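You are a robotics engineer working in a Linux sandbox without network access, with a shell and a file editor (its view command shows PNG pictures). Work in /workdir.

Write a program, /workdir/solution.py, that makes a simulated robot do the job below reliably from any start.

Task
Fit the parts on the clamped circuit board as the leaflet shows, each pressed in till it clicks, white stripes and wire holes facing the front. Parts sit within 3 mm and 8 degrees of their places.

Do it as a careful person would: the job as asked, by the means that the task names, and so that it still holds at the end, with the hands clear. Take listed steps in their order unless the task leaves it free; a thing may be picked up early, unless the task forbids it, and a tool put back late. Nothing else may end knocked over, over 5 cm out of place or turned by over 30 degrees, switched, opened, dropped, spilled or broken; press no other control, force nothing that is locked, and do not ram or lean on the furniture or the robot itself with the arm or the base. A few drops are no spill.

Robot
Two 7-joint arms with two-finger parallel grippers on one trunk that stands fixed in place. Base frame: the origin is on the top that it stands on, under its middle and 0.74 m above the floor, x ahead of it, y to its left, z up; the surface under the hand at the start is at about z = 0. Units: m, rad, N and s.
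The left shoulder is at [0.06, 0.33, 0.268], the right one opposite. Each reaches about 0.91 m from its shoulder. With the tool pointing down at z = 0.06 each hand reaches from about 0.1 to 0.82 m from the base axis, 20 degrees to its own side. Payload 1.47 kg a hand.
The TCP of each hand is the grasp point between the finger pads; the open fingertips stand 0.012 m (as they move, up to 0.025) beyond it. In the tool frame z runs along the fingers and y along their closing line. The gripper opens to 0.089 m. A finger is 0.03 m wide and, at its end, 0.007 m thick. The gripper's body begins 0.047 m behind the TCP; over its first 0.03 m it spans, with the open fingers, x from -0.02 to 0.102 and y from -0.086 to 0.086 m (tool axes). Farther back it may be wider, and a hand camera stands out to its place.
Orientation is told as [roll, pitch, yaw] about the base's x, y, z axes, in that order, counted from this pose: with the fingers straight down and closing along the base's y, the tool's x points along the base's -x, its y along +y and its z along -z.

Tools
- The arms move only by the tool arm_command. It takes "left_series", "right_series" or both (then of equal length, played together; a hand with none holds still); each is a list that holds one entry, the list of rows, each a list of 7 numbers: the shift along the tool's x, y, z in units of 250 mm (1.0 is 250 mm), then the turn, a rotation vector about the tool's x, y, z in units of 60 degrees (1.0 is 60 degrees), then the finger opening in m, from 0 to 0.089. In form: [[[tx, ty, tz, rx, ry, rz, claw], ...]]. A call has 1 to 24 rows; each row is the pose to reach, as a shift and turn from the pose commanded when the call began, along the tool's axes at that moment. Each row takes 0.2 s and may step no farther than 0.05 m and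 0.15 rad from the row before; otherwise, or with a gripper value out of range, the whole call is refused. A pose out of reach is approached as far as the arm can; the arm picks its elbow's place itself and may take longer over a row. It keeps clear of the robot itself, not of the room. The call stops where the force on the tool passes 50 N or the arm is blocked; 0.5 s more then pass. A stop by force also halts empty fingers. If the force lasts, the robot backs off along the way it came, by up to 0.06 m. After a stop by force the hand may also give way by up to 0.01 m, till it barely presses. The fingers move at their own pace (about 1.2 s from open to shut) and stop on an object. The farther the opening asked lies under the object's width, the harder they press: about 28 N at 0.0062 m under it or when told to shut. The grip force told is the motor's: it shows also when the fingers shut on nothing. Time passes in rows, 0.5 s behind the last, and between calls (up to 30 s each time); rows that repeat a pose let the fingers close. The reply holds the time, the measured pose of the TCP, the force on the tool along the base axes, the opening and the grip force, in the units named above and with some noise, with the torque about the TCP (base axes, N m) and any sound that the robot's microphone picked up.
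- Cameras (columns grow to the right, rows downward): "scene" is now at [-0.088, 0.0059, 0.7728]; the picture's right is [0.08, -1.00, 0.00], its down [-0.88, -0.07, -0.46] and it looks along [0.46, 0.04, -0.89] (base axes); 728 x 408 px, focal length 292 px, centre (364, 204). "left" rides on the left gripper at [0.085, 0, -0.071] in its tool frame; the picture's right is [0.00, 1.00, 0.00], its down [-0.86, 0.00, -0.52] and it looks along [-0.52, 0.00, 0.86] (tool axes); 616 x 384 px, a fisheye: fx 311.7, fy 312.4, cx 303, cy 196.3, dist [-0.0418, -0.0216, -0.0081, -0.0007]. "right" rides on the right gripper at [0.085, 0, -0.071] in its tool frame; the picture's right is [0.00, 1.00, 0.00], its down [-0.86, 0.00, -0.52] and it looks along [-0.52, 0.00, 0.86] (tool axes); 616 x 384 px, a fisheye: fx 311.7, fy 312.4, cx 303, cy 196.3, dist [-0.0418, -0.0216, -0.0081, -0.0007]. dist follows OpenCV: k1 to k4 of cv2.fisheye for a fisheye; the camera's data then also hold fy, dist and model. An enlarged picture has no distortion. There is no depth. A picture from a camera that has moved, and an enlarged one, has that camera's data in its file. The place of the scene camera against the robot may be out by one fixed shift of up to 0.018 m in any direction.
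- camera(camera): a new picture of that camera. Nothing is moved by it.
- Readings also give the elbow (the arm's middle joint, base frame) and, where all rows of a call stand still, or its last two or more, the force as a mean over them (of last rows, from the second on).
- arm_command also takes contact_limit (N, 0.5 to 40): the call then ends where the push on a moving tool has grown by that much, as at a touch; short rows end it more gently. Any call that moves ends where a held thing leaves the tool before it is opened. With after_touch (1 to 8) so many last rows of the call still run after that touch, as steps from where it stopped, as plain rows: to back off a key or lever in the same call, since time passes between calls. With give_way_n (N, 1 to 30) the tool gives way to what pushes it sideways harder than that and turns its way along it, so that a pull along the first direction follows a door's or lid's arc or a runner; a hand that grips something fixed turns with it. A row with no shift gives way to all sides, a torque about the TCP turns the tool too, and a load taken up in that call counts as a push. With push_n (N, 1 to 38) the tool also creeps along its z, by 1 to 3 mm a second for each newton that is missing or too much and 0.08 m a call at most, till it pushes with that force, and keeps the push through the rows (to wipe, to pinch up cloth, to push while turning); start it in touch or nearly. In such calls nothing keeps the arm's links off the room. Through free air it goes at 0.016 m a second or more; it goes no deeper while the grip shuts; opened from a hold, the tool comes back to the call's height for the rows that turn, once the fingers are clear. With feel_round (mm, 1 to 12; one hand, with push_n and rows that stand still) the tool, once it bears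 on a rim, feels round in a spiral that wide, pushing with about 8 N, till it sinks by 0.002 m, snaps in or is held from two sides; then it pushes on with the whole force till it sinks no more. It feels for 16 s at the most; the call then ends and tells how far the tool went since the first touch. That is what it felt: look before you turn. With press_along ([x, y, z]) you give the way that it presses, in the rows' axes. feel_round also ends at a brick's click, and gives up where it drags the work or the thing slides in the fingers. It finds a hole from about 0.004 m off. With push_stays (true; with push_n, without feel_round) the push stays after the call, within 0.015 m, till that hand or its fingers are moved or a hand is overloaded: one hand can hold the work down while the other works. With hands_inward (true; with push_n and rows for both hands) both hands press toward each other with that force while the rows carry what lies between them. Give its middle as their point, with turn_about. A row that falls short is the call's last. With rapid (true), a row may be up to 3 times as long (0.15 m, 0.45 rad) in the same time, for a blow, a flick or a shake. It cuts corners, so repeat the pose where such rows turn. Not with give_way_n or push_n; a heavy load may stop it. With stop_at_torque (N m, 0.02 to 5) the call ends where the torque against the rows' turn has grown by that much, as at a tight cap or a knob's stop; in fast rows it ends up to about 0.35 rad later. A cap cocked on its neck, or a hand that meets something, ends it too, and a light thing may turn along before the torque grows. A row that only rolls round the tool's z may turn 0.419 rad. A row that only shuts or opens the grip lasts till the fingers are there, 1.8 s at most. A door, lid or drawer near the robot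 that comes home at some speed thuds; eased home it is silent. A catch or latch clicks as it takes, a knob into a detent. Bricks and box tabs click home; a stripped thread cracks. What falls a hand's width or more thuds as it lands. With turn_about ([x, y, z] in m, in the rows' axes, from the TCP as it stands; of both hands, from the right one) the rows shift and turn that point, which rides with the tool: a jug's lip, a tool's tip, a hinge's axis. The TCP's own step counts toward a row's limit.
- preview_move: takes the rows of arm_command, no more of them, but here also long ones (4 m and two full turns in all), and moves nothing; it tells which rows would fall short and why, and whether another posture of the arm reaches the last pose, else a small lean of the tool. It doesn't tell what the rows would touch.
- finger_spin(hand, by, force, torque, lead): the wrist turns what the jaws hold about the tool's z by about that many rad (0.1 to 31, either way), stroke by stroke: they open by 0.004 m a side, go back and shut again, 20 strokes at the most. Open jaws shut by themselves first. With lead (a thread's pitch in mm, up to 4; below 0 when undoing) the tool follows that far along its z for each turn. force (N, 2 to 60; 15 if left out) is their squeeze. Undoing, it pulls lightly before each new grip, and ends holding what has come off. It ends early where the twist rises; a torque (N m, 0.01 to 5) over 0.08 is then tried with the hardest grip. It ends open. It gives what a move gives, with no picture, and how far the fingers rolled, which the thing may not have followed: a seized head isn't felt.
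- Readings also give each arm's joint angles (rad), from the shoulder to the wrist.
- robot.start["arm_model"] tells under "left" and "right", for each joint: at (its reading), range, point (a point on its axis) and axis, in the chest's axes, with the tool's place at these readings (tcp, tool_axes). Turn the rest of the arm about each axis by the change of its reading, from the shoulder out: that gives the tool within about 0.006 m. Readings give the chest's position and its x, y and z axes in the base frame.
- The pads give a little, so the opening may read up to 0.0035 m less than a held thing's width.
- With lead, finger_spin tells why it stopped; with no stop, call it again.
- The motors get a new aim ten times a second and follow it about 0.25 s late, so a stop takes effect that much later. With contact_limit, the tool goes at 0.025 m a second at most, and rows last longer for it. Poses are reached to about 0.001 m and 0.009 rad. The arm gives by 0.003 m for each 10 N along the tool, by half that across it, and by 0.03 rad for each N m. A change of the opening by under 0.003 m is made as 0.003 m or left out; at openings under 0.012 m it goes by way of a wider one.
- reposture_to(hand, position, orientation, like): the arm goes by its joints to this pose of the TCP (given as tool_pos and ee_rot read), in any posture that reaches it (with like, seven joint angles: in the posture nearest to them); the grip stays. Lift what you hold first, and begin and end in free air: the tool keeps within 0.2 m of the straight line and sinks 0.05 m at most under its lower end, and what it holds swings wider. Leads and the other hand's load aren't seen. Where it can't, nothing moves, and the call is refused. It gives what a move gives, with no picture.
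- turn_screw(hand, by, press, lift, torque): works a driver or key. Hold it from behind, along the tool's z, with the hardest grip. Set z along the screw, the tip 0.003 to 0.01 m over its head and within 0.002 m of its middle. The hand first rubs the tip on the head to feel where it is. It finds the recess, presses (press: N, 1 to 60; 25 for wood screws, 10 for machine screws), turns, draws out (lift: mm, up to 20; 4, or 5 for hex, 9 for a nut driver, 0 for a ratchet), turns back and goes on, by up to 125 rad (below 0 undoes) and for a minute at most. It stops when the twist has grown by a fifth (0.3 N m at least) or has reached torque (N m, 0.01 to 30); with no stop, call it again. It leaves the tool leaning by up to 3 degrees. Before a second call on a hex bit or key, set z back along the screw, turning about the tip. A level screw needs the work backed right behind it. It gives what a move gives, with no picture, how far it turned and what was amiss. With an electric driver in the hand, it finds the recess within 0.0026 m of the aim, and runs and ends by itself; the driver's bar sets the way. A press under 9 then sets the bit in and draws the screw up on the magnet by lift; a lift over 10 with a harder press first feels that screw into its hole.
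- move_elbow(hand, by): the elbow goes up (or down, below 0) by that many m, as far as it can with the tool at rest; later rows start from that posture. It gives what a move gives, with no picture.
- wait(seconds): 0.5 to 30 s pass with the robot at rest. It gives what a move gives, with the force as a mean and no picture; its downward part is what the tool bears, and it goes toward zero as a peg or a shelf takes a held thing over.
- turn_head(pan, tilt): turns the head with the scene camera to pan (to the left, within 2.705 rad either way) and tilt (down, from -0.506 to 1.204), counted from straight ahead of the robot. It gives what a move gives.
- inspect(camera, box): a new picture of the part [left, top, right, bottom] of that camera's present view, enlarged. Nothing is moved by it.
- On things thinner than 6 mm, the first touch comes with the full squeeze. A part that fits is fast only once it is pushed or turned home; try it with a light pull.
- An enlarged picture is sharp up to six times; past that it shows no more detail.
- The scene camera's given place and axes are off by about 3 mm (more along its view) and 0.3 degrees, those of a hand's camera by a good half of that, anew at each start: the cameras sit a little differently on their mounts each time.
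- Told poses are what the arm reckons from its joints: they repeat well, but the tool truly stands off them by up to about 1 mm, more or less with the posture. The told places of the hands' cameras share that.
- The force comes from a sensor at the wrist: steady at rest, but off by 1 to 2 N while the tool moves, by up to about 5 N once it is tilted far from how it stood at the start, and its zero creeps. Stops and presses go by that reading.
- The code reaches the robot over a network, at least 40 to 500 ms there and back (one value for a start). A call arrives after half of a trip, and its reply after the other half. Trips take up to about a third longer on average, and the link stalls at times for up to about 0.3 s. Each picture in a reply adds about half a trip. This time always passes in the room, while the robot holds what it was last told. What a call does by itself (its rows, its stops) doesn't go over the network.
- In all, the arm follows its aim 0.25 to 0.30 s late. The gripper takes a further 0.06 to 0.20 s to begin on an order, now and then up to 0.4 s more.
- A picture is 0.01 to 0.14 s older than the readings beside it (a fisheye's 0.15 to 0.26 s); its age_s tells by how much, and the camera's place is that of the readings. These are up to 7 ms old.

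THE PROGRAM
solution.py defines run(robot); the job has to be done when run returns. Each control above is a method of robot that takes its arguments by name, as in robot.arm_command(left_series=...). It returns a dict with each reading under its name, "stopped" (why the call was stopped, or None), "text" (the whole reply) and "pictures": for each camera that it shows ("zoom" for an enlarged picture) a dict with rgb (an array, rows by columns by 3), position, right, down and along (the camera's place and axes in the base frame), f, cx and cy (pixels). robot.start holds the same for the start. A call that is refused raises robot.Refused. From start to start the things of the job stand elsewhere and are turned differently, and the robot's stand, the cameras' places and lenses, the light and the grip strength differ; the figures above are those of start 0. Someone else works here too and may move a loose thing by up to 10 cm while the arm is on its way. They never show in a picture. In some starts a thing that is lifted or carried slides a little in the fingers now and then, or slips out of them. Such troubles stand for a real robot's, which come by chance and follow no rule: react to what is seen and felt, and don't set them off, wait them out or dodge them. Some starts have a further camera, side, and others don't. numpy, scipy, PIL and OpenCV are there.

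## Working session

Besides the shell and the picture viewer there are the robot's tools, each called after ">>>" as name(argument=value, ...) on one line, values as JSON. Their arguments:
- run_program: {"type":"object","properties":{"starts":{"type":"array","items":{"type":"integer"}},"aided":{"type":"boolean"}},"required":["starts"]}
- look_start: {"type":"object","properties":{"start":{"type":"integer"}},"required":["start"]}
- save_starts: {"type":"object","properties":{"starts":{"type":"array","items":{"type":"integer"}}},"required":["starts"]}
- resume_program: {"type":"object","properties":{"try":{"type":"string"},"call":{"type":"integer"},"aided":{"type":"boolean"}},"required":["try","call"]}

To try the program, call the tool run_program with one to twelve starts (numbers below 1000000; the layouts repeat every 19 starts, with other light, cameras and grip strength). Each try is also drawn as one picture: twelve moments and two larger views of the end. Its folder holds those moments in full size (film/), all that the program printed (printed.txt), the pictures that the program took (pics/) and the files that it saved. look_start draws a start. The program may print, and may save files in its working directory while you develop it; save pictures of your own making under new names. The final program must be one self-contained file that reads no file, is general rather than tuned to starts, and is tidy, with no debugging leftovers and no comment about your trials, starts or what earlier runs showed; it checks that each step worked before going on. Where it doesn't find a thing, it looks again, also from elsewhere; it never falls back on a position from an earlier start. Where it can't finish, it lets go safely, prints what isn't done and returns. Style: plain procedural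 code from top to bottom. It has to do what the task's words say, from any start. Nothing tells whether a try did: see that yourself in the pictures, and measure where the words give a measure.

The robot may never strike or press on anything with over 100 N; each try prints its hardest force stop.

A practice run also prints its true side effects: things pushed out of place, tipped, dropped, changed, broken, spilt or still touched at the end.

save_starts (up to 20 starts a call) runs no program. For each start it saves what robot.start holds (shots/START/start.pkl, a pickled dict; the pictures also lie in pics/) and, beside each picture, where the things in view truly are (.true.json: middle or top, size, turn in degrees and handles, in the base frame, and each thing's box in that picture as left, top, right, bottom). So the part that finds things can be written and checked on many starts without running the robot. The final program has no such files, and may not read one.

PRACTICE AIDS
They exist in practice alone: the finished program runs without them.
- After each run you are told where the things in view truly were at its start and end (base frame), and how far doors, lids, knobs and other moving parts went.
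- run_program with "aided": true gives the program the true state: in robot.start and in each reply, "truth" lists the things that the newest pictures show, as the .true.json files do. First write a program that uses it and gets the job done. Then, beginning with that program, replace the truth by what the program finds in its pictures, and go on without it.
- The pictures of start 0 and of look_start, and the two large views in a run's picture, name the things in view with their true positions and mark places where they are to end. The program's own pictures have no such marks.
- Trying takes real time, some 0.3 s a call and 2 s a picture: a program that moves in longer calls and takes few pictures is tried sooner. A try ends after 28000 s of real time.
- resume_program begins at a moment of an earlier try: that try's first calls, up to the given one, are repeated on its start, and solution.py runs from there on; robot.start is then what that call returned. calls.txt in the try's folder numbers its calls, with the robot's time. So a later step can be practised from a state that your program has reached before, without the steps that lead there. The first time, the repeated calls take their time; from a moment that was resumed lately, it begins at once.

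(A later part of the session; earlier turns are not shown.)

```bash
cd /workdir && cat src/i_fit.py
```

```text
# ---------------------------------------------------------------- passing a part on and fitting it

def hand_over(cell, giver):
    """Pass a part that is held by its foot to the other hand, which takes it by its top; True if that holds it."""
    taker, held = OTHER[giver], cell["holds"][giver]
    model, side = MODELS[held["kind"]], SIDE[giver]
    rotation = turn([0, 1.05, 0]) @ axes_from(np.array([0, side, -1.0]), [0, -side, -1])
    crossed = np.array([[0, 0, 1], [0, -1, 0], [1, 0, 0]])

    def taking():
        """The taker's pose in the giver's tool frame, and the width and area that it would hold."""
        tips = np.array([-FINGER_HALF - 0.002, 0, place(held["pose"], UP * (model["top"] - 0.005))[2]])
        _, widths, areas = pinch(model, held["pose"][1].T @ crossed, place(invert(held["pose"]), tips[None]))
        width = np.clip(widths[0], 0.01, 0.05)
        return backed_off((tips, crossed), finger_reach(width)), width, areas[0]

    relative, width, _ = taking()
    set_fingers(cell, taker, width + 0.014)
    for height in (0.1, 0.125, 0.15):
        station = backed_off((np.array([max(0.18, cell["board"][0][0] - 0.145), 0, height]), rotation), 0.02)
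        meeting = compose(station, relative)
        ways = {giver: [station, backed_off(station, HOVER)], taker: [backed_off(meeting, HOVER), meeting]}
        if all(find_posture(cell, hand, poses) for hand, poses in ways.items()):
            break
    if not (all(go_to(cell, hand, poses) and still_holds(cell, giver) for hand, poses in ways.items()) and look_in_hand(cell, giver)):
        return False
    relative, width, area = taking()
    debug("taking", relative[0] / MM, width, area)
    if area < 12 or held["pose"][1][0, 2] > -0.88:
        return False
    if not (close_in(cell, taker, compose(tool_pose(cell, giver), relative), 0.025) and still_holds(cell, giver)):
        withdraw(cell, taker, HOVER)
        return False
    if not grip(cell, taker, held["kind"], compose(tool_pose(cell, giver), held["pose"]), width):
        let_go(cell, taker, width + 0.02)
        return False
    let_go(cell, giver, cell["width"][giver] + 0.014)
    park(cell, giver)
    return still_holds(cell, taker)


def seat_on(board, index):
    _, x, y = PLACES[index]
    return compose(board, (np.array([x, y, 0]) * MM, np.eye(3)))


def over_seat(cell, hand, seat, height):
    """The tool pose that puts the held part so high over its seat."""
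    return compose(shifted(seat, height * UP), invert(cell["holds"][hand]["pose"]))


def height_over(cell, hand, seat):
    return compose(tool_pose(cell, hand), cell["holds"][hand]["pose"])[0][2] - seat[0][2]


def take_aim(cell, hand, index):
    """Hold the part over its place and measure both in one picture; returns the seat's pose, or None."""
    held, seat = cell["holds"][hand], seat_on(cell["board"], index)
    if held["kind"] == "ring choke" and held["pose"][1][0, 1] > 0:
        held["pose"] = compose(held["pose"], (np.zeros(3), turn(UP * np.pi)))
    for _ in range(3):
        hover = over_seat(cell, hand, seat, 0.02)
        if np.linalg.norm(tool_pose(cell, hand)[0] - hover[0]) > 0.02 or np.linalg.norm(tool_pose(cell, hand)[1] - hover[1]) > 0.3:
            if tool_pose(cell, hand)[0][2] < 0.1:
                lift(cell, hand, 0.04)
            if not (go_to(cell, hand, [shifted(hover, 0.045 * UP), shifted(hover, -0.015 * UP)]) and still_holds(cell, hand)):
                return None
        slide(cell, hand, hover, step=0.012)
        view = look_in_hand(cell, hand, seat[0])
        if view is None:
            return None
        holes, pixels = find_rings(view, cell["board"], HOLES, 4)
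        board, count = fit_board(view, cell["board"], holes, pixels, (0.05, 0.05, 10, 3))
        seat = seat_on(board, index)
        debug("aim", count, (seat[0] - seat_on(cell["board"], index)[0]) / MM)
        aimed = over_seat(cell, hand, seat, 0.02)
        if np.linalg.norm(aimed[0] - hover[0]) < 0.003 and np.linalg.norm(turn_between(aimed[1], hover[1])) < 0.08:
            break
    return seat


def bear_down(cell, hand, home, force):
    """Go down toward a tool position in steps, till a click is heard or a force is reached, and ease off again.

    Under a load the arm gives outward, so a loaded step is steered inward and away from any sideways force.
    While the pins still stand on top of the board, the force stays below that at which a part slides in the fingers.
    Returns the least height over that position.
    """
    unloaded, load, aim = wrench(cell, hand)[0], np.zeros(3), tool_pose(cell, hand)[0]
    inward, off = unit((cell["arm"][hand]["points"][0] - home) * (1, 1, 0)), aim - home
    for _ in range(20):
        steer = (0.6 * inward + np.clip(0.2 * load, -1, 1)) * MM if load[2] > 1.5 else -0.6 * off
        shift = steer * (1, 1, 0) - 2 * MM * UP
        nudge(cell, hand, shift)
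        aim, load, off = aim + shift, wrench(cell, hand)[0] - unloaded, tool_pose(cell, hand)[0] - home
        debug("step", ((aim - home) / MM).round(1), (off / MM).round(1), load.round(1), cell["clicked"])
        if cell["clicked"] or off[2] < -2.5 * MM or load[2] > (force if off[2] < (PIN_LENGTH - 0.4) * MM else min(force, 17)):
            break
    nudge(cell, hand, home + off - aim)
    return off[2]


def feel_depth(cell, hand, seat):
    """Set the pins down beside their holes to learn how far the part is from the camera, which pictures show poorly.

    False if they don't touch about where they should.
    """
    held = cell["holds"][hand]
    beside = over_seat(cell, hand, compose(seat, (np.array([0, -0.004, 0]), np.eye(3))), 0)
    slide(cell, hand, shifted(beside, 0.01 * UP), step=0.006, contact_limit=5)
    excess = bear_down(cell, hand, beside[0], 3) - PIN_LENGTH * MM
    debug("depth", held["kind"], excess / MM)
    ray = held["pose"][0] - cell["mount"][hand]
    held["pose"] = shifted(held["pose"], -ray * excess / (beside[1] @ ray)[2])
    lift(cell, hand, 0.005)
    return still_holds(cell, hand) and abs(excess) < 0.004


def push_home(cell, hand, kind, seat):
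    """Let go of a part that stands in its holes, and press on its top with the shut fingertips."""
    let_go(cell, hand, cell["width"][hand] + 0.008)
    rotation = axes_from(tool_pose(cell, hand)[1][:, 0], -UP)
    on_top = backed_off((seat[0] + UP * MODELS[kind]["top"], rotation), finger_reach(0))
    slide(cell, hand, backed_off(on_top, 0.03))
    set_fingers(cell, hand, 0)
    slide(cell, hand, backed_off(on_top, 0.009), step=0.008)
    debug("hop", "tips", np.zeros(3))
    bear_down(cell, hand, on_top[0], 34)
    withdraw(cell, hand, HOVER)


def insert(cell, hand, index):
    """Fit the held part at its place, feeling round for the holes after a miss; True once it has clicked home."""
    for spiral in (0, 2, 3):
        seat = take_aim(cell, hand, index)
        if seat is None:
            return False
        cell["clicked"] = False
        if feel_depth(cell, hand, seat):
            home = over_seat(cell, hand, seat, 0)
            slide(cell, hand, shifted(home, 0.011 * UP))
            debug("hop", spiral, ((tool_pose(cell, hand)[0] - home[0]) / MM).round(1))
            if spiral:
                command(cell, hand, np.zeros((3, 6)), push_n=8, press_along=(-UP @ home[1]).tolist(), feel_round=spiral)
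                debug("felt", cell["reading"]["stopped"], ((tool_pose(cell, hand)[0] - home[0]) / MM).round(1))
                home = shifted(home, (tool_pose(cell, hand)[0] - home[0]) * (1, 1, 0))
            sunk = cell["clicked"] or bear_down(cell, hand, home[0], 30) < 0.004
            if cell["clicked"]:
                let_go(cell, hand, cell["width"][hand] + 0.008)
            elif sunk and look_in_hand(cell, hand) and height_over(cell, hand, seat) < 0.0035:
                push_home(cell, hand, PLACES[index][0], seat)
                cell["stale"] |= not cell["clicked"]
        if not still_holds(cell, hand):
            break
        lift(cell, hand, 0.012)
    if not cell["clicked"]:
        lift(cell, hand, 0.04)
    return cell["clicked"]


def fit_part(cell, index):
    """Find, take and fit the part for one place, beginning anew after a mishap; True if it is fitted."""
    kind, missed = PLACES[index][0], 0
    cell["failed"], cell["shyness"] = {hand: [] for hand in HANDS}, 0
    cell["to fit"] = list(dict.fromkeys(later for later, _, _ in PLACES[index:]))
    for _ in range(10):
        thing = find_part(cell, kind)
        if thing is None:
            return False
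        plan = (missed % 3 < 2 and plan_grasp(cell, thing, ("top", "foot"))) or plan_grasp(cell, thing, ("anyhow",))
        debug("plan", kind, plan and {k: v for k, v in plan.items() if k not in ("tool", "way")})
        if not (plan and pick(cell, thing, plan)):
            missed += 1
        elif plan["role"] != "anyhow":
            hand = plan["hand"]
            if plan["role"] == "foot":
                hand = OTHER[hand] if hand_over(cell, hand) else None
            if hand and insert(cell, hand, index):
                cell["fitted"].append(as_thing(kind, seat_on(cell["board"], index)))
                return True
        if cell["holds"]["left"] or cell["holds"]["right"]:
            missed = 0
        for hand in HANDS:
            put_down(cell, hand)
    return False


def new_cell(robot):
    """All that the program knows; till it has looked, the whole table counts as cluttered."""
    start = robot.start
    cell = {"robot": robot, "lens": start["pictures"], "arm": {hand: read_arm(start, hand) for hand in HANDS},
            "asked": dict.fromkeys(HANDS, OPEN), "holds": dict.fromkeys(HANDS), "mount": dict.fromkeys(HANDS, CAMERA_AT),
            "mat": dict.fromkeys(HANDS), "scene error": np.zeros(3), "rounds": 0, "stale": False, "clicked": False,
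            "tall": [box(standing(0, 0), (520, -400, 0), (800, 400, 270))],
            "low": [box(standing(0, 0), (-1000, -1000, 0), (1000, 1000, 60))], "loose": [], "fitted": [],
            "attempted": [], "failed": {hand: [] for hand in HANDS}, "shyness": 0}
    note(cell, start)
    return cell


def out_of_place(cell):
    """The kinds of the fitted parts that don't show at their places in a last look over the board."""
    gone = []
    for low, high in ((-92, -2), (47, 96)):
        parts = [part for part, (_, x, _) in zip(cell["fitted"], PLACES) if low <= x <= high]
        views = two_views(cell, place(cell["board"], np.array([(low + high) / 2, 0, 15]) * MM), 0.085) if parts else []
        for part in parts if views else []:
            own = [{key: value for key, value in view.items() if key != "paints"} for view in views]
            score, pose = best_fit(MODELS[part["kind"]], [part["pose"]], own, (1.5, 0.8, 0.5), stiffness(np.eye(3), (3, 3, 3), (300, 300, 300)))
            debug("closing", part["kind"], round(score), (pose[0] - part["pose"][0]) / MM)
            if score < -LEAST_EVIDENCE:
                gone.append(part["kind"])
    return gone


def fit_parts(cell):
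    """Fit the parts in the leaflet's order, ending at one that can't be fitted; returns the kinds that are missing."""
    try:
        for index in range(len(cell["fitted"]), len(PLACES)):
            debug("=====", index, cell)
            if not fit_part(cell, index):
                break
    except cell["robot"].Refused as refusal:
        print("The robot refused a move:", refusal)
        for hand in HANDS:
            put_down(cell, hand)
    missing = out_of_place(cell) + [kind for kind, _, _ in PLACES[len(cell["fitted"]):]]
    for hand in HANDS:
        park(cell, hand)
    return missing


def run(robot):
    cell = new_cell(robot)
    if not learn_cell(cell):
        print("Not done: the circuit board was not found, so no part is fitted.")
        return
    missing = fit_parts(cell)
    print("Not done: " + ", ".join(missing) + " not fitted." if missing else "All parts are fitted and clicked home.")
```

```bash
cd /workdir && cat src/a_head.py src/d_arms.py
```

```text
"""Fit eleven through-hole parts on the clamped board, in the leaflet's order.

A lying part is taken by its pin end with one hand and passed to the other hand,
which takes it by its top. Poses come from fitting shape models to pictures.
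A pose is a pair (position, rotation matrix); lengths are in m unless marked mm.
"""
import itertools

import cv2
import numpy as np
from scipy.optimize import least_squares
from scipy.sparse import csr_matrix
from scipy.spatial import ConvexHull
from scipy.spatial.transform import Rotation

MM = 0.001
HANDS = ("left", "right")
OTHER = {"left": "right", "right": "left"}
SIDE = {"left": 1, "right": -1}
UP = np.array([0.0, 0.0, 1.0])
TOOL_DOWN = np.diag([-1.0, 1.0, -1.0])


# ---------------------------------------------------------------- geometry

def turn(vector):
    return Rotation.from_rotvec(vector).as_matrix()


def turn_between(first, second):
    """Rotation vector, in the outer frame, that takes one rotation to the other."""
    return Rotation.from_matrix(second @ np.swapaxes(first, -1, -2)).as_rotvec()


def unit(vector):
    vector = np.asarray(vector, float)
    return vector / (np.linalg.norm(vector, axis=-1, keepdims=True) + 1e-12)


def axes_from(x, z):
    """Rotation with the given z axis and its x axis as near to x as can be."""
    z = unit(z)
    x = unit(x - z * np.dot(x, z))
    return np.stack([x, np.cross(z, x), z], 1)


def compose(outer, inner):
    return outer[0] + outer[1] @ inner[0], outer[1] @ inner[1]


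def invert(pose):
    return -pose[1].T @ pose[0], pose[1].T


def place(pose, points):
    return np.asarray(points) @ pose[1].T + pose[0]


def shifted(pose, by):
    return pose[0] + by, pose[1]


def box(pose, low, high):
    """Obstacle (middle, axes, half sizes) that spans low..high (mm) in a pose's frame."""
    low, high = np.array(low) * MM, np.array(high) * MM
    return place(pose, (low + high) / 2), pose[1], (high - low) / 2


def grown(boxes, margin):
    return [(middle, axes, half + margin) for middle, axes, half in boxes]


def box_distance(points, boxes):
    """Signed distance of each point to the nearest of the boxes."""
    nearest = np.full(points.shape[:-1], 1.0)
    for middle, axes, half in boxes:
        over = np.abs((points - middle) @ axes) - half
        outside = np.sqrt((np.maximum(over, 0) ** 2).sum(-1))
        nearest = np.minimum(nearest, outside + np.minimum(over.max(-1), 0))
    return nearest


def corners_of(low, high):
    return np.array(list(itertools.product(*zip(low, high)))) * MM


def meets_boxes(eye, points, boxes):
    """Which of the lines of sight from an eye to the points, and a little beyond, meet one of the boxes."""
    met = np.zeros(points.shape[:-1], bool)
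    for middle, axes, half in boxes:
        start, rate = (eye - middle) @ axes, (points - eye) @ axes + 1e-9
        near, far = (-half * np.sign(rate) - start) / rate, (half * np.sign(rate) - start) / rate
        met |= np.maximum(near.max(-1), 0) < np.minimum(far.min(-1), 1.04)
    return met


def meets_balls(eye, points, balls):
    """Which of the lines of sight from an eye to the points meet a ball (x, y, z, radius) that isn't close round the eye."""
    rays, met = unit(points - eye), np.zeros(points.shape[:-1], bool)
    for *middle, radius in balls:
        toward = middle - eye
        if toward @ toward > (radius + 0.02) ** 2:
            met |= rays @ toward > np.sqrt(toward @ toward - (radius + 0.003) ** 2)
    return met


# ---------------------------------------------------------------- arm model

OPEN = 0.089
CAMERA_AT = np.array([0.085, 0.0, -0.071])
CAMERA_AXES = axes_from(np.array([0.0, 1.0, 0.0]), [-0.519, 0.0, 0.855])
PARK = np.array([-1.45, -0.45, 0.0, 2.5, 0.0, 1.1, -1.0])
SEEDS = np.array([[swing, 0.0, 0.0, 2.2, 0.0, 1.0, roll] for swing in (-0.4, 1.0) for roll in (-2.4, 0.0, 2.4)]
                 + [[0.5 - lean, -0.5, lean, 2.4, 0.5 * lean, 1.2, roll] for lean in (-1, 1) for roll in (-2.6, 2.6)])


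def finger_reach(width):
    """How far the fingertips stand beyond the TCP; they swing on 55 mm links."""
    return np.sqrt(0.055 ** 2 - (width / 2 - 0.009) ** 2) - 0.030


def read_arm(start, hand):
    model = start["arm_model"][hand]
    chest = np.array(start["chest position"]), np.array(start["chest axes"]).T
    axes = unit(np.array(model["axis"]) @ chest[1].T)
    cross = np.cross(np.eye(3), axes[:, None])
    tool_axes = Rotation.from_matrix(np.array(model["tool_axes"]).T).as_matrix()
    return {"at": np.array(model["at"]), "range": np.array(model["range"]).T, "points": place(chest, model["point"]),
            "axes": axes, "cross": cross, "tool": compose(chest, (np.array(model["tcp"]), tool_axes))}


def forward(arm, joints):
    """Tool positions, tool axes, joint points and joint axes for rows of joint angles."""
    change = np.atleast_2d(joints) - arm["at"]
    rotation, shift = np.eye(3)[None], np.zeros((len(change), 3))
    points, axes = np.zeros((2, len(change), 7, 3))
    for j, cross in enumerate(arm["cross"]):
        points[:, j] = rotation @ arm["points"][j] + shift
        axes[:, j] = rotation @ arm["axes"][j]
        angle = change[:, j, None, None]
        rotation = rotation @ (np.eye(3) + np.sin(angle) * cross + (1 - np.cos(angle)) * (cross @ cross))
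        shift = points[:, j] - rotation @ arm["points"][j]
    return rotation @ arm["tool"][0] + shift, rotation @ arm["tool"][1], points, axes


def inverse(arm, pose, joints, easing=35):
    """Joint angles for a pose from each row of seeds, and which of them reach it."""
    joints = np.array(np.atleast_2d(joints), float)
    low, high = arm["range"]
    for step in range(easing + 12):
        position, rotation, points, axes = forward(arm, joints)
        error = np.hstack([pose[0] - position, 0.3 * turn_between(rotation, pose[1])])
        motion = np.concatenate([np.cross(axes, position[:, None] - points), 0.3 * axes], 2)
        jacobian = motion.transpose(0, 2, 1)
        ease = np.zeros_like(joints)
        if step < easing:
            ease = np.maximum(0, low + 0.5 - joints) - np.maximum(0, joints - high + 0.5)
            ease -= joints * [0, 0, 0.15, 0, 0.03, 0, 0]
        rest = error[..., None] - jacobian @ ease[..., None]
        change = ease + (motion @ np.linalg.solve(jacobian @ motion + 1e-4 * np.eye(6), rest))[..., 0]
        change *= np.minimum(1, 0.4 / (np.abs(change).max(1, keepdims=True) + 1e-9))
        joints = np.clip(joints + change, low, high)
    return joints, np.linalg.norm(error, axis=1) < 0.5 * MM


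def joint_room(arm, joints):
    return np.minimum(joints - arm["range"][0], arm["range"][1] - joints).min(-1)


def hand_balls(width, holding, tips):
    """Rows of (x, y, z, radius) in the tool frame that cover the hand; with tips, also its fingertips and their load."""
    tip, half = finger_reach(width), width / 2
    balls = [(0.091, 0, -0.081, 0.022), (0.062, 0, -0.104, 0.014), (-0.038, 0, -0.098, 0.022),
             (0, 0, -0.13, 0.047), (0, 0, -0.175, 0.047), (0, 0, -0.22, 0.052), (0, 0, -0.265, 0.05)]
    for side in (1, -1):
        balls += [(0, side * 0.022, -0.067, 0.028), (0, side * 0.018, -0.1, 0.036),
                  (0, side * (half + 0.012), tip - 0.048, 0.015), (0, side * (0.8 * half + 0.034), tip - 0.075, 0.016)]
        if tips:
            balls += [(x, side * (half + 0.005), tip - z, 0.009) for x in (-0.009, 0.009) for z in (0.007, 0.025)]
    if tips and holding:
        balls.append((0, 0, 0.026, 0.024))
    return np.array(balls)


def body_balls(cell, hand, joints, tips=True):
    """Middles and radii of the balls that cover an arm and its hand."""
    position, rotation, points, _ = forward(cell["arm"][hand], joints)
    balls = hand_balls(cell["width"][hand], cell["holds"][hand], tips)
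    shoulder, elbow, wrist = points[:, 1], points[:, 3], points[:, 5]
    links = [shoulder + (points[:, 2] - shoulder) * k for k in (0, 0.35, 0.7)]
    links += [elbow + (wrist - elbow) * k for k in (0, 0.3, 0.55, 0.8, 1)]
    middles = np.concatenate([np.stack(links, 1), position[:, None] + balls[:, :3] @ rotation.transpose(0, 2, 1)], 1)
    return middles, np.concatenate([[0.11, 0.085, 0.07, 0.1, 0.075, 0.06, 0.07, 0.075], balls[:, 3]])


def trunk_balls(cell):
    """Rows of (x, y, z, radius) that cover the two arm columns and the camera mast."""
    balls = [(-0.02 - 0.06 * z, 0, z, 0.05) for z in np.arange(0, 0.85, 0.05)] + [(-0.015, 0, 0, 0.075)]
    for hand in HANDS:
        x, y, _ = cell["arm"][hand]["points"][0]
        balls += [(x, y, z, 0.058) for z in np.arange(0.03, 0.25, 0.04)] + [(x, y, -0.005, 0.068)]
    return np.array(balls)


def clearance(cell, hand, joints, boxes, other_joints=None, tips=True):
    """Least gap of an arm to the table, the boxes and the rest of the robot, for each posture."""
    middles, radii = body_balls(cell, hand, joints, tips)
    middles, radii = middles[:, 3:], radii[3:]
    gap = (np.minimum(box_distance(middles, boxes), middles[..., 2]) - radii).min(1)
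    others, other_radii = body_balls(cell, OTHER[hand], joints_of(cell, OTHER[hand]) if other_joints is None else other_joints)
    trunk = trunk_balls(cell)
    needed = radii[:, None] + np.concatenate([other_radii, trunk[:, 3]])
    needed[:, :3] += 0.025 + cell["shyness"]
    needed[:, -len(trunk):] += cell["shyness"]
    needed[:5, -len(trunk):] -= np.where(trunk[:, 1] == 0, 0.01, 0.08)
    apart = np.linalg.norm(middles[:, :, None] - np.vstack([others[0], trunk[:, :3]]), axis=-1) - needed
    return np.minimum(gap, apart.min((1, 2)))


def joints_of(cell, hand):
    return np.array(cell["reading"][hand + "_joint angles"])


def tool_pose(cell, hand):
    reading = cell["reading"]
    rotation = Rotation.from_euler("xyz", reading[hand + "_ee_rot"]).as_matrix() @ TOOL_DOWN
    return np.array(reading[hand + "_tool_pos"]), rotation


def find_posture(cell, hand, poses, other_joints=PARK):
    """The best free posture for the first pose from which the arm can go on to the others.

    In the later poses the fingertips may be close to things. Returns (cost, joint angles), or None.
    """
    arm = cell["arm"][hand]
    now = joints_of(cell, hand)
    joints, good = inverse(arm, poses[0], np.vstack([SEEDS, now]))
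    joints = joints[good]
    if not len(joints):
        return None
    room, following = joint_room(arm, joints), joints
    boxes = obstacles(cell)
    good = clearance(cell, hand, joints, boxes, other_joints) > 0.004
    for pose in poses[1:]:
        following, reached = inverse(arm, pose, following, easing=0)
        room = np.minimum(room, joint_room(arm, following))
        good &= reached & (clearance(cell, hand, following, boxes, other_joints, tips=False) > -0.002)
    stretch = np.maximum(0, 1.0 - following[:, 3])
    cost = (6 * np.maximum(0, 0.3 - room) + 0.4 * np.abs(joints[:, 2]) + 0.2 * np.abs(joints[:, 4]) + stretch
            + np.maximum(0, 0.2 - joints[:, 5]) + 0.06 * np.abs(joints - now).max(1))
    for failed in cell["failed"][hand]:
        cost += 5 * (np.abs(joints - failed).max(1) < 0.3)
    cost[~good | (room < 0.06) | (stretch > 0.4) | (joints[:, 1] < -1.3) | (joints[:, 3] > 2.8)] = np.inf
    best = np.argmin(cost)
    return (cost[best], joints[best]) if np.isfinite(cost[best]) else None
```

```bash
cd /workdir && cat src/e_move.py src/g_find.py
```

```text
# ---------------------------------------------------------------- moving and looking

def note(cell, reply):
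    cell["reading"] = reply
    cell["width"] = {hand: reply[hand + "_width"] for hand in HANDS}
    cell["clicked"] |= any(word in str(reply.get("heard")) for word in ("snap", "click"))
    return reply


def rest(cell):
    return note(cell, cell["robot"].wait(seconds=0.5))


def wrench(cell, hand):
    """The force and the moment on a tool, as two rows."""
    return np.array([cell["reading"][hand + "_contact_force"], cell["reading"][hand + "_moment"]])


def obstacles(cell, but=None):
    """Boxes for all that is known to stand on the table."""
    return cell["tall"] + cell["low"] + [thing["box"] for thing in cell["loose"] + cell["fitted"] if thing is not but]


def command(cell, hand, rows, **options):
    """Play rows of a shift (m) and a turn (rad) along the tool's axes, the fingers staying as last asked."""
    rows = [(np.divide(row, [0.25] * 3 + [np.pi / 3] * 3)).tolist() + [cell["asked"][hand]] for row in rows]
    return note(cell, cell["robot"].arm_command(**{hand + "_series": [rows]}, **options))


def row_between(tool, pose):
    """The shift and the turn, along a tool's axes, that take it to a pose."""
    return np.concatenate([(pose[0] - tool[0]) @ tool[1], turn_between(tool[1], pose[1]) @ tool[1]])


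def slide(cell, hand, pose, step=0.04, **options):
    """Take the tool along a straight line to a pose."""
    row = row_between(tool_pose(cell, hand), pose)
    count = int(np.clip(np.ceil(max(np.linalg.norm(row[:3]) / step, np.linalg.norm(row[3:]) / 0.14)), 1, 24))
    return command(cell, hand, np.outer(np.arange(1, count + 1) / count, row), **options)


def nudge(cell, hand, shift):
    """Shift the tool's aim along the base axes."""
    return command(cell, hand, [[*shift @ tool_pose(cell, hand)[1], 0, 0, 0]] * 2)


def backed_off(tool, distance):
    return shifted(tool, -distance * tool[1][:, 2])


def withdraw(cell, hand, distance):
    """Back the tool off along its own axis."""
    slide(cell, hand, backed_off(tool_pose(cell, hand), distance), step=0.015)


def lift(cell, hand, distance):
    slide(cell, hand, shifted(tool_pose(cell, hand), distance * UP), step=0.012)


def avoid(cell, hand, joints):
    """Shun a posture that the robot would not take, and keep a little farther from its body than before."""
    cell["failed"][hand].append(joints)
    cell["shyness"] = min(cell["shyness"] + 0.005, 0.015)


def close_in(cell, hand, pose, distance):
    """Feel the way along the tool's axis over the last distance to a pose; False if the hand can't get there."""
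    start = joints_of(cell, hand)
    slide(cell, hand, backed_off(pose, distance))
    stopped = slide(cell, hand, pose, step=0.005, contact_limit=5)["stopped"]
    short = np.linalg.norm(tool_pose(cell, hand)[0] - pose[0])
    debug("close in", stopped, ((tool_pose(cell, hand)[0] - pose[0]) @ pose[1] / MM).round(1))
    if short > 0.003:
        if not stopped:
            avoid(cell, hand, start)
        slide(cell, hand, backed_off(pose, distance), step=0.015)
    elif stopped:
        withdraw(cell, hand, 1.5 * MM)
    elif short > MM:
        slide(cell, hand, pose)
    return short <= 0.003


def set_fingers(cell, hand, opening):
    """Drive the fingers to an opening and return the width at which they come to rest."""
    if cell["asked"][hand] != opening:
        cell["asked"][hand] = float(opening)
        command(cell, hand, np.zeros((1, 6)))
    return cell["width"][hand]


def is_free_way(cell, hand, stops, boxes):
    """Whether the joints can go straight from posture to posture; only near its ends may the way be as tight as they are."""
    legs = [np.linspace(first, last, 6 + int(14 * np.abs(last - first).max())) for first, last in zip(stops, stops[1:])]
    lines = [forward(cell["arm"][hand], leg)[0] for leg in legs]
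    for line in lines:
        way = unit(line[-1] - line[0])
        astray = np.linalg.norm(line - line[0] - np.outer((line - line[0]) @ way, way), axis=1).max()
        if astray > 0.17 or line[:, 2].min() < min(line[0, 2], line[-1, 2]) - 0.04:
            return False
    gaps = clearance(cell, hand, np.vstack(legs), boxes)
    gone = np.concatenate([[0], np.cumsum(np.linalg.norm(np.diff(np.vstack(lines), axis=0), axis=1))])
    return (gaps > np.minimum(0.015, np.minimum(gaps[0] + 0.1 * gone, gaps[-1] + 0.1 * (gone[-1] - gone)) - 0.003)).all()


def detours(arm, hand, now, goal):
    """Rows of postures to go by: first ones that raise the tool and draw it in, then ones spread round the way."""
    ends = forward(arm, np.vstack([now, goal]))[0]
    ways = itertools.product(((0.05, 0), (0.1, 0), (0.05, 0.07), (0.16, 0.05), (0.1, 0.14), (0.1, -0.06)),
                             ((0.5,), (0.25, 0.75), (0, 1), (0, 0.5, 1)))
    for (rise, inward), shares in sorted(ways, key=lambda way: np.abs(way[0]).sum() + 0.04 * len(way[1])):
        joints = now + np.outer(shares, goal - now)
        position, rotation, _, _ = forward(arm, joints)
        position[:, 2] = np.maximum(position[:, 2], np.interp(shares, (0, 1), ends[:, 2])) + rise
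        position += inward * unit([0.25, 0.3 * SIDE[hand], 0] - position * [1, 1, 0])
        joints, reached = inverse(arm, (position, rotation), joints, easing=0)
        if reached.all():
            yield joints
    random = np.random.default_rng(0)
    for shares in [(0.5,), (0.2, 0.7), (0, 0.5, 1)] * 100:
        joints = now + np.outer(shares, goal - now) + random.normal(0, 0.25, 7)
        if joints[:, 3].max() < 2.75:
            yield joints


def plan_path(cell, hand, goal):
    """Postures that lead from the present one to the goal through free air, or None."""
    arm, now, boxes = cell["arm"][hand], joints_of(cell, hand), obstacles(cell) + grown(cell["tall"], 0.015)
    if is_free_way(cell, hand, [now, goal], boxes):
        return [goal]
    for between in detours(arm, hand, now, goal):
        if (joint_room(arm, between).min() > 0.02 and clearance(cell, hand, between, boxes).min() > 0.005
                and is_free_way(cell, hand, [now, *between, goal], boxes)):
            return [*between, goal]
    return None


def swing(cell, hand, joints, pose=None, splits=2):
    """One move by the joints; a move that the robot refuses is tried in halves."""
    if pose is None:
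        position, rotation, _, _ = forward(cell["arm"][hand], joints)
        pose = position[0], rotation[0]
    angles = Rotation.from_matrix(pose[1] @ TOOL_DOWN).as_euler("xyz")
    try:
        reply = cell["robot"].reposture_to(hand=hand, position=pose[0].tolist(), orientation=angles.tolist(),
                                           like=joints.tolist())
    except cell["robot"].Refused:
        debug("refused", hand, joints_of(cell, hand), joints)
        halfway = (joints_of(cell, hand) + joints) / 2
        return splits > 0 and swing(cell, hand, halfway, None, splits - 1) and swing(cell, hand, joints, pose, splits - 1)
    note(cell, reply)
    if reply["stopped"]:
        cell["stale"] = True
    debug("swing", hand, pose[0], joints, reply["time_s"], reply["stopped"])
    return np.linalg.norm(tool_pose(cell, hand)[0] - pose[0]) < 0.01


def travel(cell, hand, joints, pose=None):
    """Bring an arm to a posture through free air; a posture that it fails to reach is avoided from then on."""
    path = plan_path(cell, hand, joints)
    if path and all(swing(cell, hand, stop) for stop in path[:-1]) and swing(cell, hand, joints, pose):
        return True
    debug("no way" if path else "no path", hand, joints_of(cell, hand), joints)
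    avoid(cell, hand, joints)
    return False


def is_parked(cell, hand):
    return np.abs(joints_of(cell, hand) - PARK)[[1, 3]].max() < 0.3 and joints_of(cell, hand)[0] < -1.0


def park(cell, hand):
    """Swing an arm out to its own side, clear of the work and of the scene camera's view."""
    return is_parked(cell, hand) or travel(cell, hand, PARK)


def go_to(cell, hand, poses):
    """Travel to the first pose, in a posture from which the others can be reached; an idle other arm is parked."""
    found = find_posture(cell, hand, poses)
    if found is None:
        return False
    if not cell["holds"][OTHER[hand]]:
        park(cell, OTHER[hand])
    return travel(cell, hand, found[1], poses[0])


def aim_pose(point, heading, lean, distance):
    """Tool pose with its x axis toward a heading, leaning so far, whose camera looks at a point."""
    rotation = turn(UP * heading) @ turn([0, -lean, 0]) @ np.diag([1.0, -1.0, -1.0])
    return point - rotation @ (CAMERA_AT + distance * CAMERA_AXES[:, 2]), rotation


def as_view(picture, at, mat):
    """A picture with its camera's pose and the mat's tone in it."""
    axes = Rotation.from_matrix(np.stack([picture["right"], picture["down"], picture["along"]], 1)).as_matrix()
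    return {"rgb": picture["rgb"], "at": np.array(at), "axes": axes, "f": picture["f"],
            "centre": np.array([picture["cx"], picture["cy"]]), "mat": mat_tone(picture["rgb"], mat)}


def enlarged(cell, camera, middle, half):
    """An enlarged picture of a square round a pixel, kept within the camera's view."""
    size = np.array(cell["lens"][camera]["rgb"].shape[1::-1])
    half = np.clip(half, 52, size[1] / 2 - 1)
    middle = np.clip(middle, half, size - half)
    area = np.concatenate([middle - half, middle + half]).round().astype(int).tolist()
    return cell["robot"].inspect(camera=camera, box=area)["pictures"]["zoom"]


def look(cell, hand, point, radius):
    """An enlarged picture from a hand's camera of what lies within a radius of a point."""
    rest(cell)
    lens = cell["lens"][hand]
    tool = tool_pose(cell, hand)
    ray = (place(invert(tool), point) - CAMERA_AT) @ CAMERA_AXES
    off_axis = np.arctan2(np.hypot(ray[0], ray[1]), ray[2])
    middle = np.array([lens["cx"], lens["cy"]]) + lens["f"] * off_axis * unit(ray[:2])
    picture = enlarged(cell, hand, middle, lens["f"] * np.arctan(radius / np.linalg.norm(ray)))
    view = as_view(picture, place(tool, cell["mount"][hand]), cell["mat"][hand])
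    return dict(view, camera=hand, tool=tool, width=cell["width"][hand])


# ---------------------------------------------------------------- picking out one part

# Seen from above: size (mm), shares of orange, yellow and blue, and brightness against the mat.
LOOKS = {"mains terminal": (22, 0.95, 0, 0, 0), "output terminal": (20, 0, 0, 0, 0.17),
         "dimming module": (25, 0, 0, 0, 0.45), "film capacitor": (27, 0, 0.8, 0, 0.1),
         "output capacitor": (22, 0, 0, 0.7, -0.2), "ring choke": (26, 0.4, 0.07, 0, -0.45),
         "transistor cooler": (36, 0, 0, 0, 0.1), "transformer": (38, 0, 0.5, 0, -0.2),
         "bulk capacitor": (30, 0, 0, 0, -0.45)}
UPRIGHT_LOOKS = {"bulk capacitor": (21, 0, 0, 0, 0.4), "output capacitor": (16, 0, 0, 0.3, 0.3)}
LEAST_EVIDENCE = 22
SURE_EVIDENCE = 42


def unlikeness(spot, kind):
    looks = LOOKS[kind], UPRIGHT_LOOKS.get(kind, LOOKS[kind])
    return (np.linalg.norm(np.subtract(spot["looks"], looks) / (7, 0.2, 0.2, 0.2, 0.25), axis=1) + (0, 1.5)).min()


def as_thing(kind, pose):
    model = MODELS[kind]
    return {"kind": kind, "pose": pose, "point": place(pose, model["middle"]), "tried": set(),
            "box": box(pose, model["low"] / MM, model["high"] / MM)}


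def forget(cell, thing):
    cell["loose"] = [other for other in cell["loose"] if other is not thing]


def in_sight(cell, eye, point):
    """Whether neither the furniture nor the robot's trunk hides the surroundings of a point."""
    around = point + 0.02 * np.vstack([np.eye(3)[:2], -np.eye(3)[:2]])
    trunk = trunk_balls(cell)
    trunk = trunk[trunk[:, 2] > 0.04]
    return not (meets_boxes(eye, around, grown(cell["tall"], -0.012)) | meets_balls(eye, around, trunk - (0, 0, 0, 0.01))).any()


def two_views(cell, point, radius):
    """Two pictures of a place from above, taken by the hand that gets there best; none if no hand does."""
    plans, roomy = [], dict(cell, tall=grown(cell["tall"], 0.012))
    for lean, distance in ((0.35, 0.19), (0.1, 0.22), (0.7, 0.2), (-0.2, 0.25), (1.0, 0.22)):
        for hand, heading in itertools.product(HANDS, np.arange(6) * np.pi / 3):
            pose = aim_pose(point, heading, lean, distance)
            poses = [shifted(pose, side * 0.045 * pose[1][:, 1]) for side in (1, -1)]
            if all(in_sight(cell, place(pose, CAMERA_AT), point) for pose in poses):
                found = find_posture(dict(roomy, width={**cell["width"], hand: OPEN}), hand, poses)
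                if found:
                    plans.append((found[0] - 1.5 * SIDE[hand] * point[1] - 0.2 * is_parked(cell, OTHER[hand]), hand, poses))
        for _, hand, poses in sorted(plans, key=lambda plan: plan[0])[:3]:
            set_fingers(cell, hand, OPEN)
            if go_to(cell, hand, poses):
                first = look(cell, hand, point, radius)
                slide(cell, hand, poses[1])
                return [first, look(cell, hand, point, radius)]
    return []


def plausible_kinds(cell, wanted, views, point):
    """The kinds yet to be fitted that what shows near a point could be mistaken for, if it may be the wanted one."""
    seen = [colours(crop(view, point, 1.0, 28)) for view in views]
    areas = np.array([sum(layers[name].sum() for layers in seen) / len(seen) for name in ("orange", "yellow", "blue")])
    if min((1 - layers["mat"]).sum() for layers in seen) < 80:
        return []
    marks = {kind: np.array(LOOKS[kind][1:4]) > 0.3 for kind in cell["to fit"]}
    kinds = [kind for kind, mark in marks.items() if (areas[mark] > 25).all()
             and (not marks[wanted].any() or (mark == marks[wanted]).all())]
    return kinds if wanted in kinds else []


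def examine(cell, wanted, points, enough):
    """The part that shows best near some points, as (evidence, pose, kind); it stops at one that shows well enough."""
    middle = np.mean(points, 0)
    views = two_views(cell, middle, 0.035 + np.abs(points - middle).max())
    sunk_blocks = [(middle - PIN_LENGTH * MM * UP, axes, half) for middle, axes, half in cell["blocks"]]
    solids = [TABLE] + fixture_boxes(cell["board"]) + sunk_blocks + fitted_boxes(cell)
    best = -np.inf, None, None
    for point in points if views else []:
        kinds = plausible_kinds(cell, wanted, views, point)
        if kinds:
            best = max(best, locate(kinds, views, point, solids), key=lambda fit: fit[0])
        if best[0] > enough:
            break
    debug("examine", wanted, middle, best, views)
    return best


def enter(cell, kind, pose):
    """Put a recognised part on the list of loose things, in place of the spots that it explains."""
    thing = as_thing(kind, pose)
    footprint = [(thing["box"][0], thing["box"][1], thing["box"][2] + 0.006)]
    cell["loose"] = [other for other in cell["loose"]
                     if box_distance(other["point"] + np.outer([0, 0.012, 0.024], UP), footprint).min() > 0] + [thing]
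    return thing


def search_spots(cell, kind, limit):
    """Look closely at the loose things that are not too unlike a kind, till one proves to be of it."""
    def rank(spot):
        if kind in spot["tried"] or spot["kind"] not in (None, kind):
            return np.inf
        if spot["kind"]:
            return 0.3
        doubt = unlikeness(spot, kind) + max(0, 3 - 6 * spot["strength"])
        doubt += 3 * (box_distance(spot["point"], cell["tall"]) < 0.02 or spot["point"][0] < 0.04)
        return doubt * (0.3 if spot.get("fresh") else 1) * (0.3 if floor_under(cell, spot["point"]) > 0.02 else 1)

    around = 0.018 * np.array([(0, 0, 0), (1, 0, 0), (-1, 0, 0), (0, 1, 0), (0, -1, 0)])
    for _ in range(7):
        if cell["stale"]:
            survey_again(cell)
        spot = min(cell["loose"], key=rank, default=None)
        if spot is None or rank(spot) > limit:
            break
        expected = spot["kind"] or (not spot.get("fresh") and rank(spot) < 2)
        spot["tried"].add(kind)
        score, pose, found = examine(cell, kind, spot["point"] + around, SURE_EVIDENCE)
        if score > LEAST_EVIDENCE:
            thing = enter(cell, found, pose)
            if found == kind:
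                return thing
        elif expected:
            cell["stale"] = True
    return None


def search_fixture(cell, kind, sections):
    """Look over sections of the fixture, against which a colourless part doesn't stand out from afar."""
    for xs, height in sections:
        points = np.array(list(itertools.product(xs, np.arange(-56, 57, 28), [height]))) * MM
        score, pose, found = examine(cell, kind, place(shifted(cell["board"], -UP * BOARD_TOP), points), 1.5 * SURE_EVIDENCE)
        if score > SURE_EVIDENCE:
            thing = enter(cell, found, pose)
            if found == kind:
                return thing
    return None


def find_part(cell, kind):
    """A loose part of a kind with its pose; where none shows, the table and the fixture are searched again."""
    ends = [((-137,), 18), ((137,), 18)]
    board = [((x - 28, x, x + 28), 36) for x in (-84, 0, 84)]
    for limit, sections in ((3.5, ends), (5.0, board), (8.0, ends)):
        thing = search_spots(cell, kind, limit) or search_fixture(cell, kind, sections)
        if thing:
            return thing
        cell["stale"] = True
        if sections is board:
            cell["loose"] = []
    return None
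```

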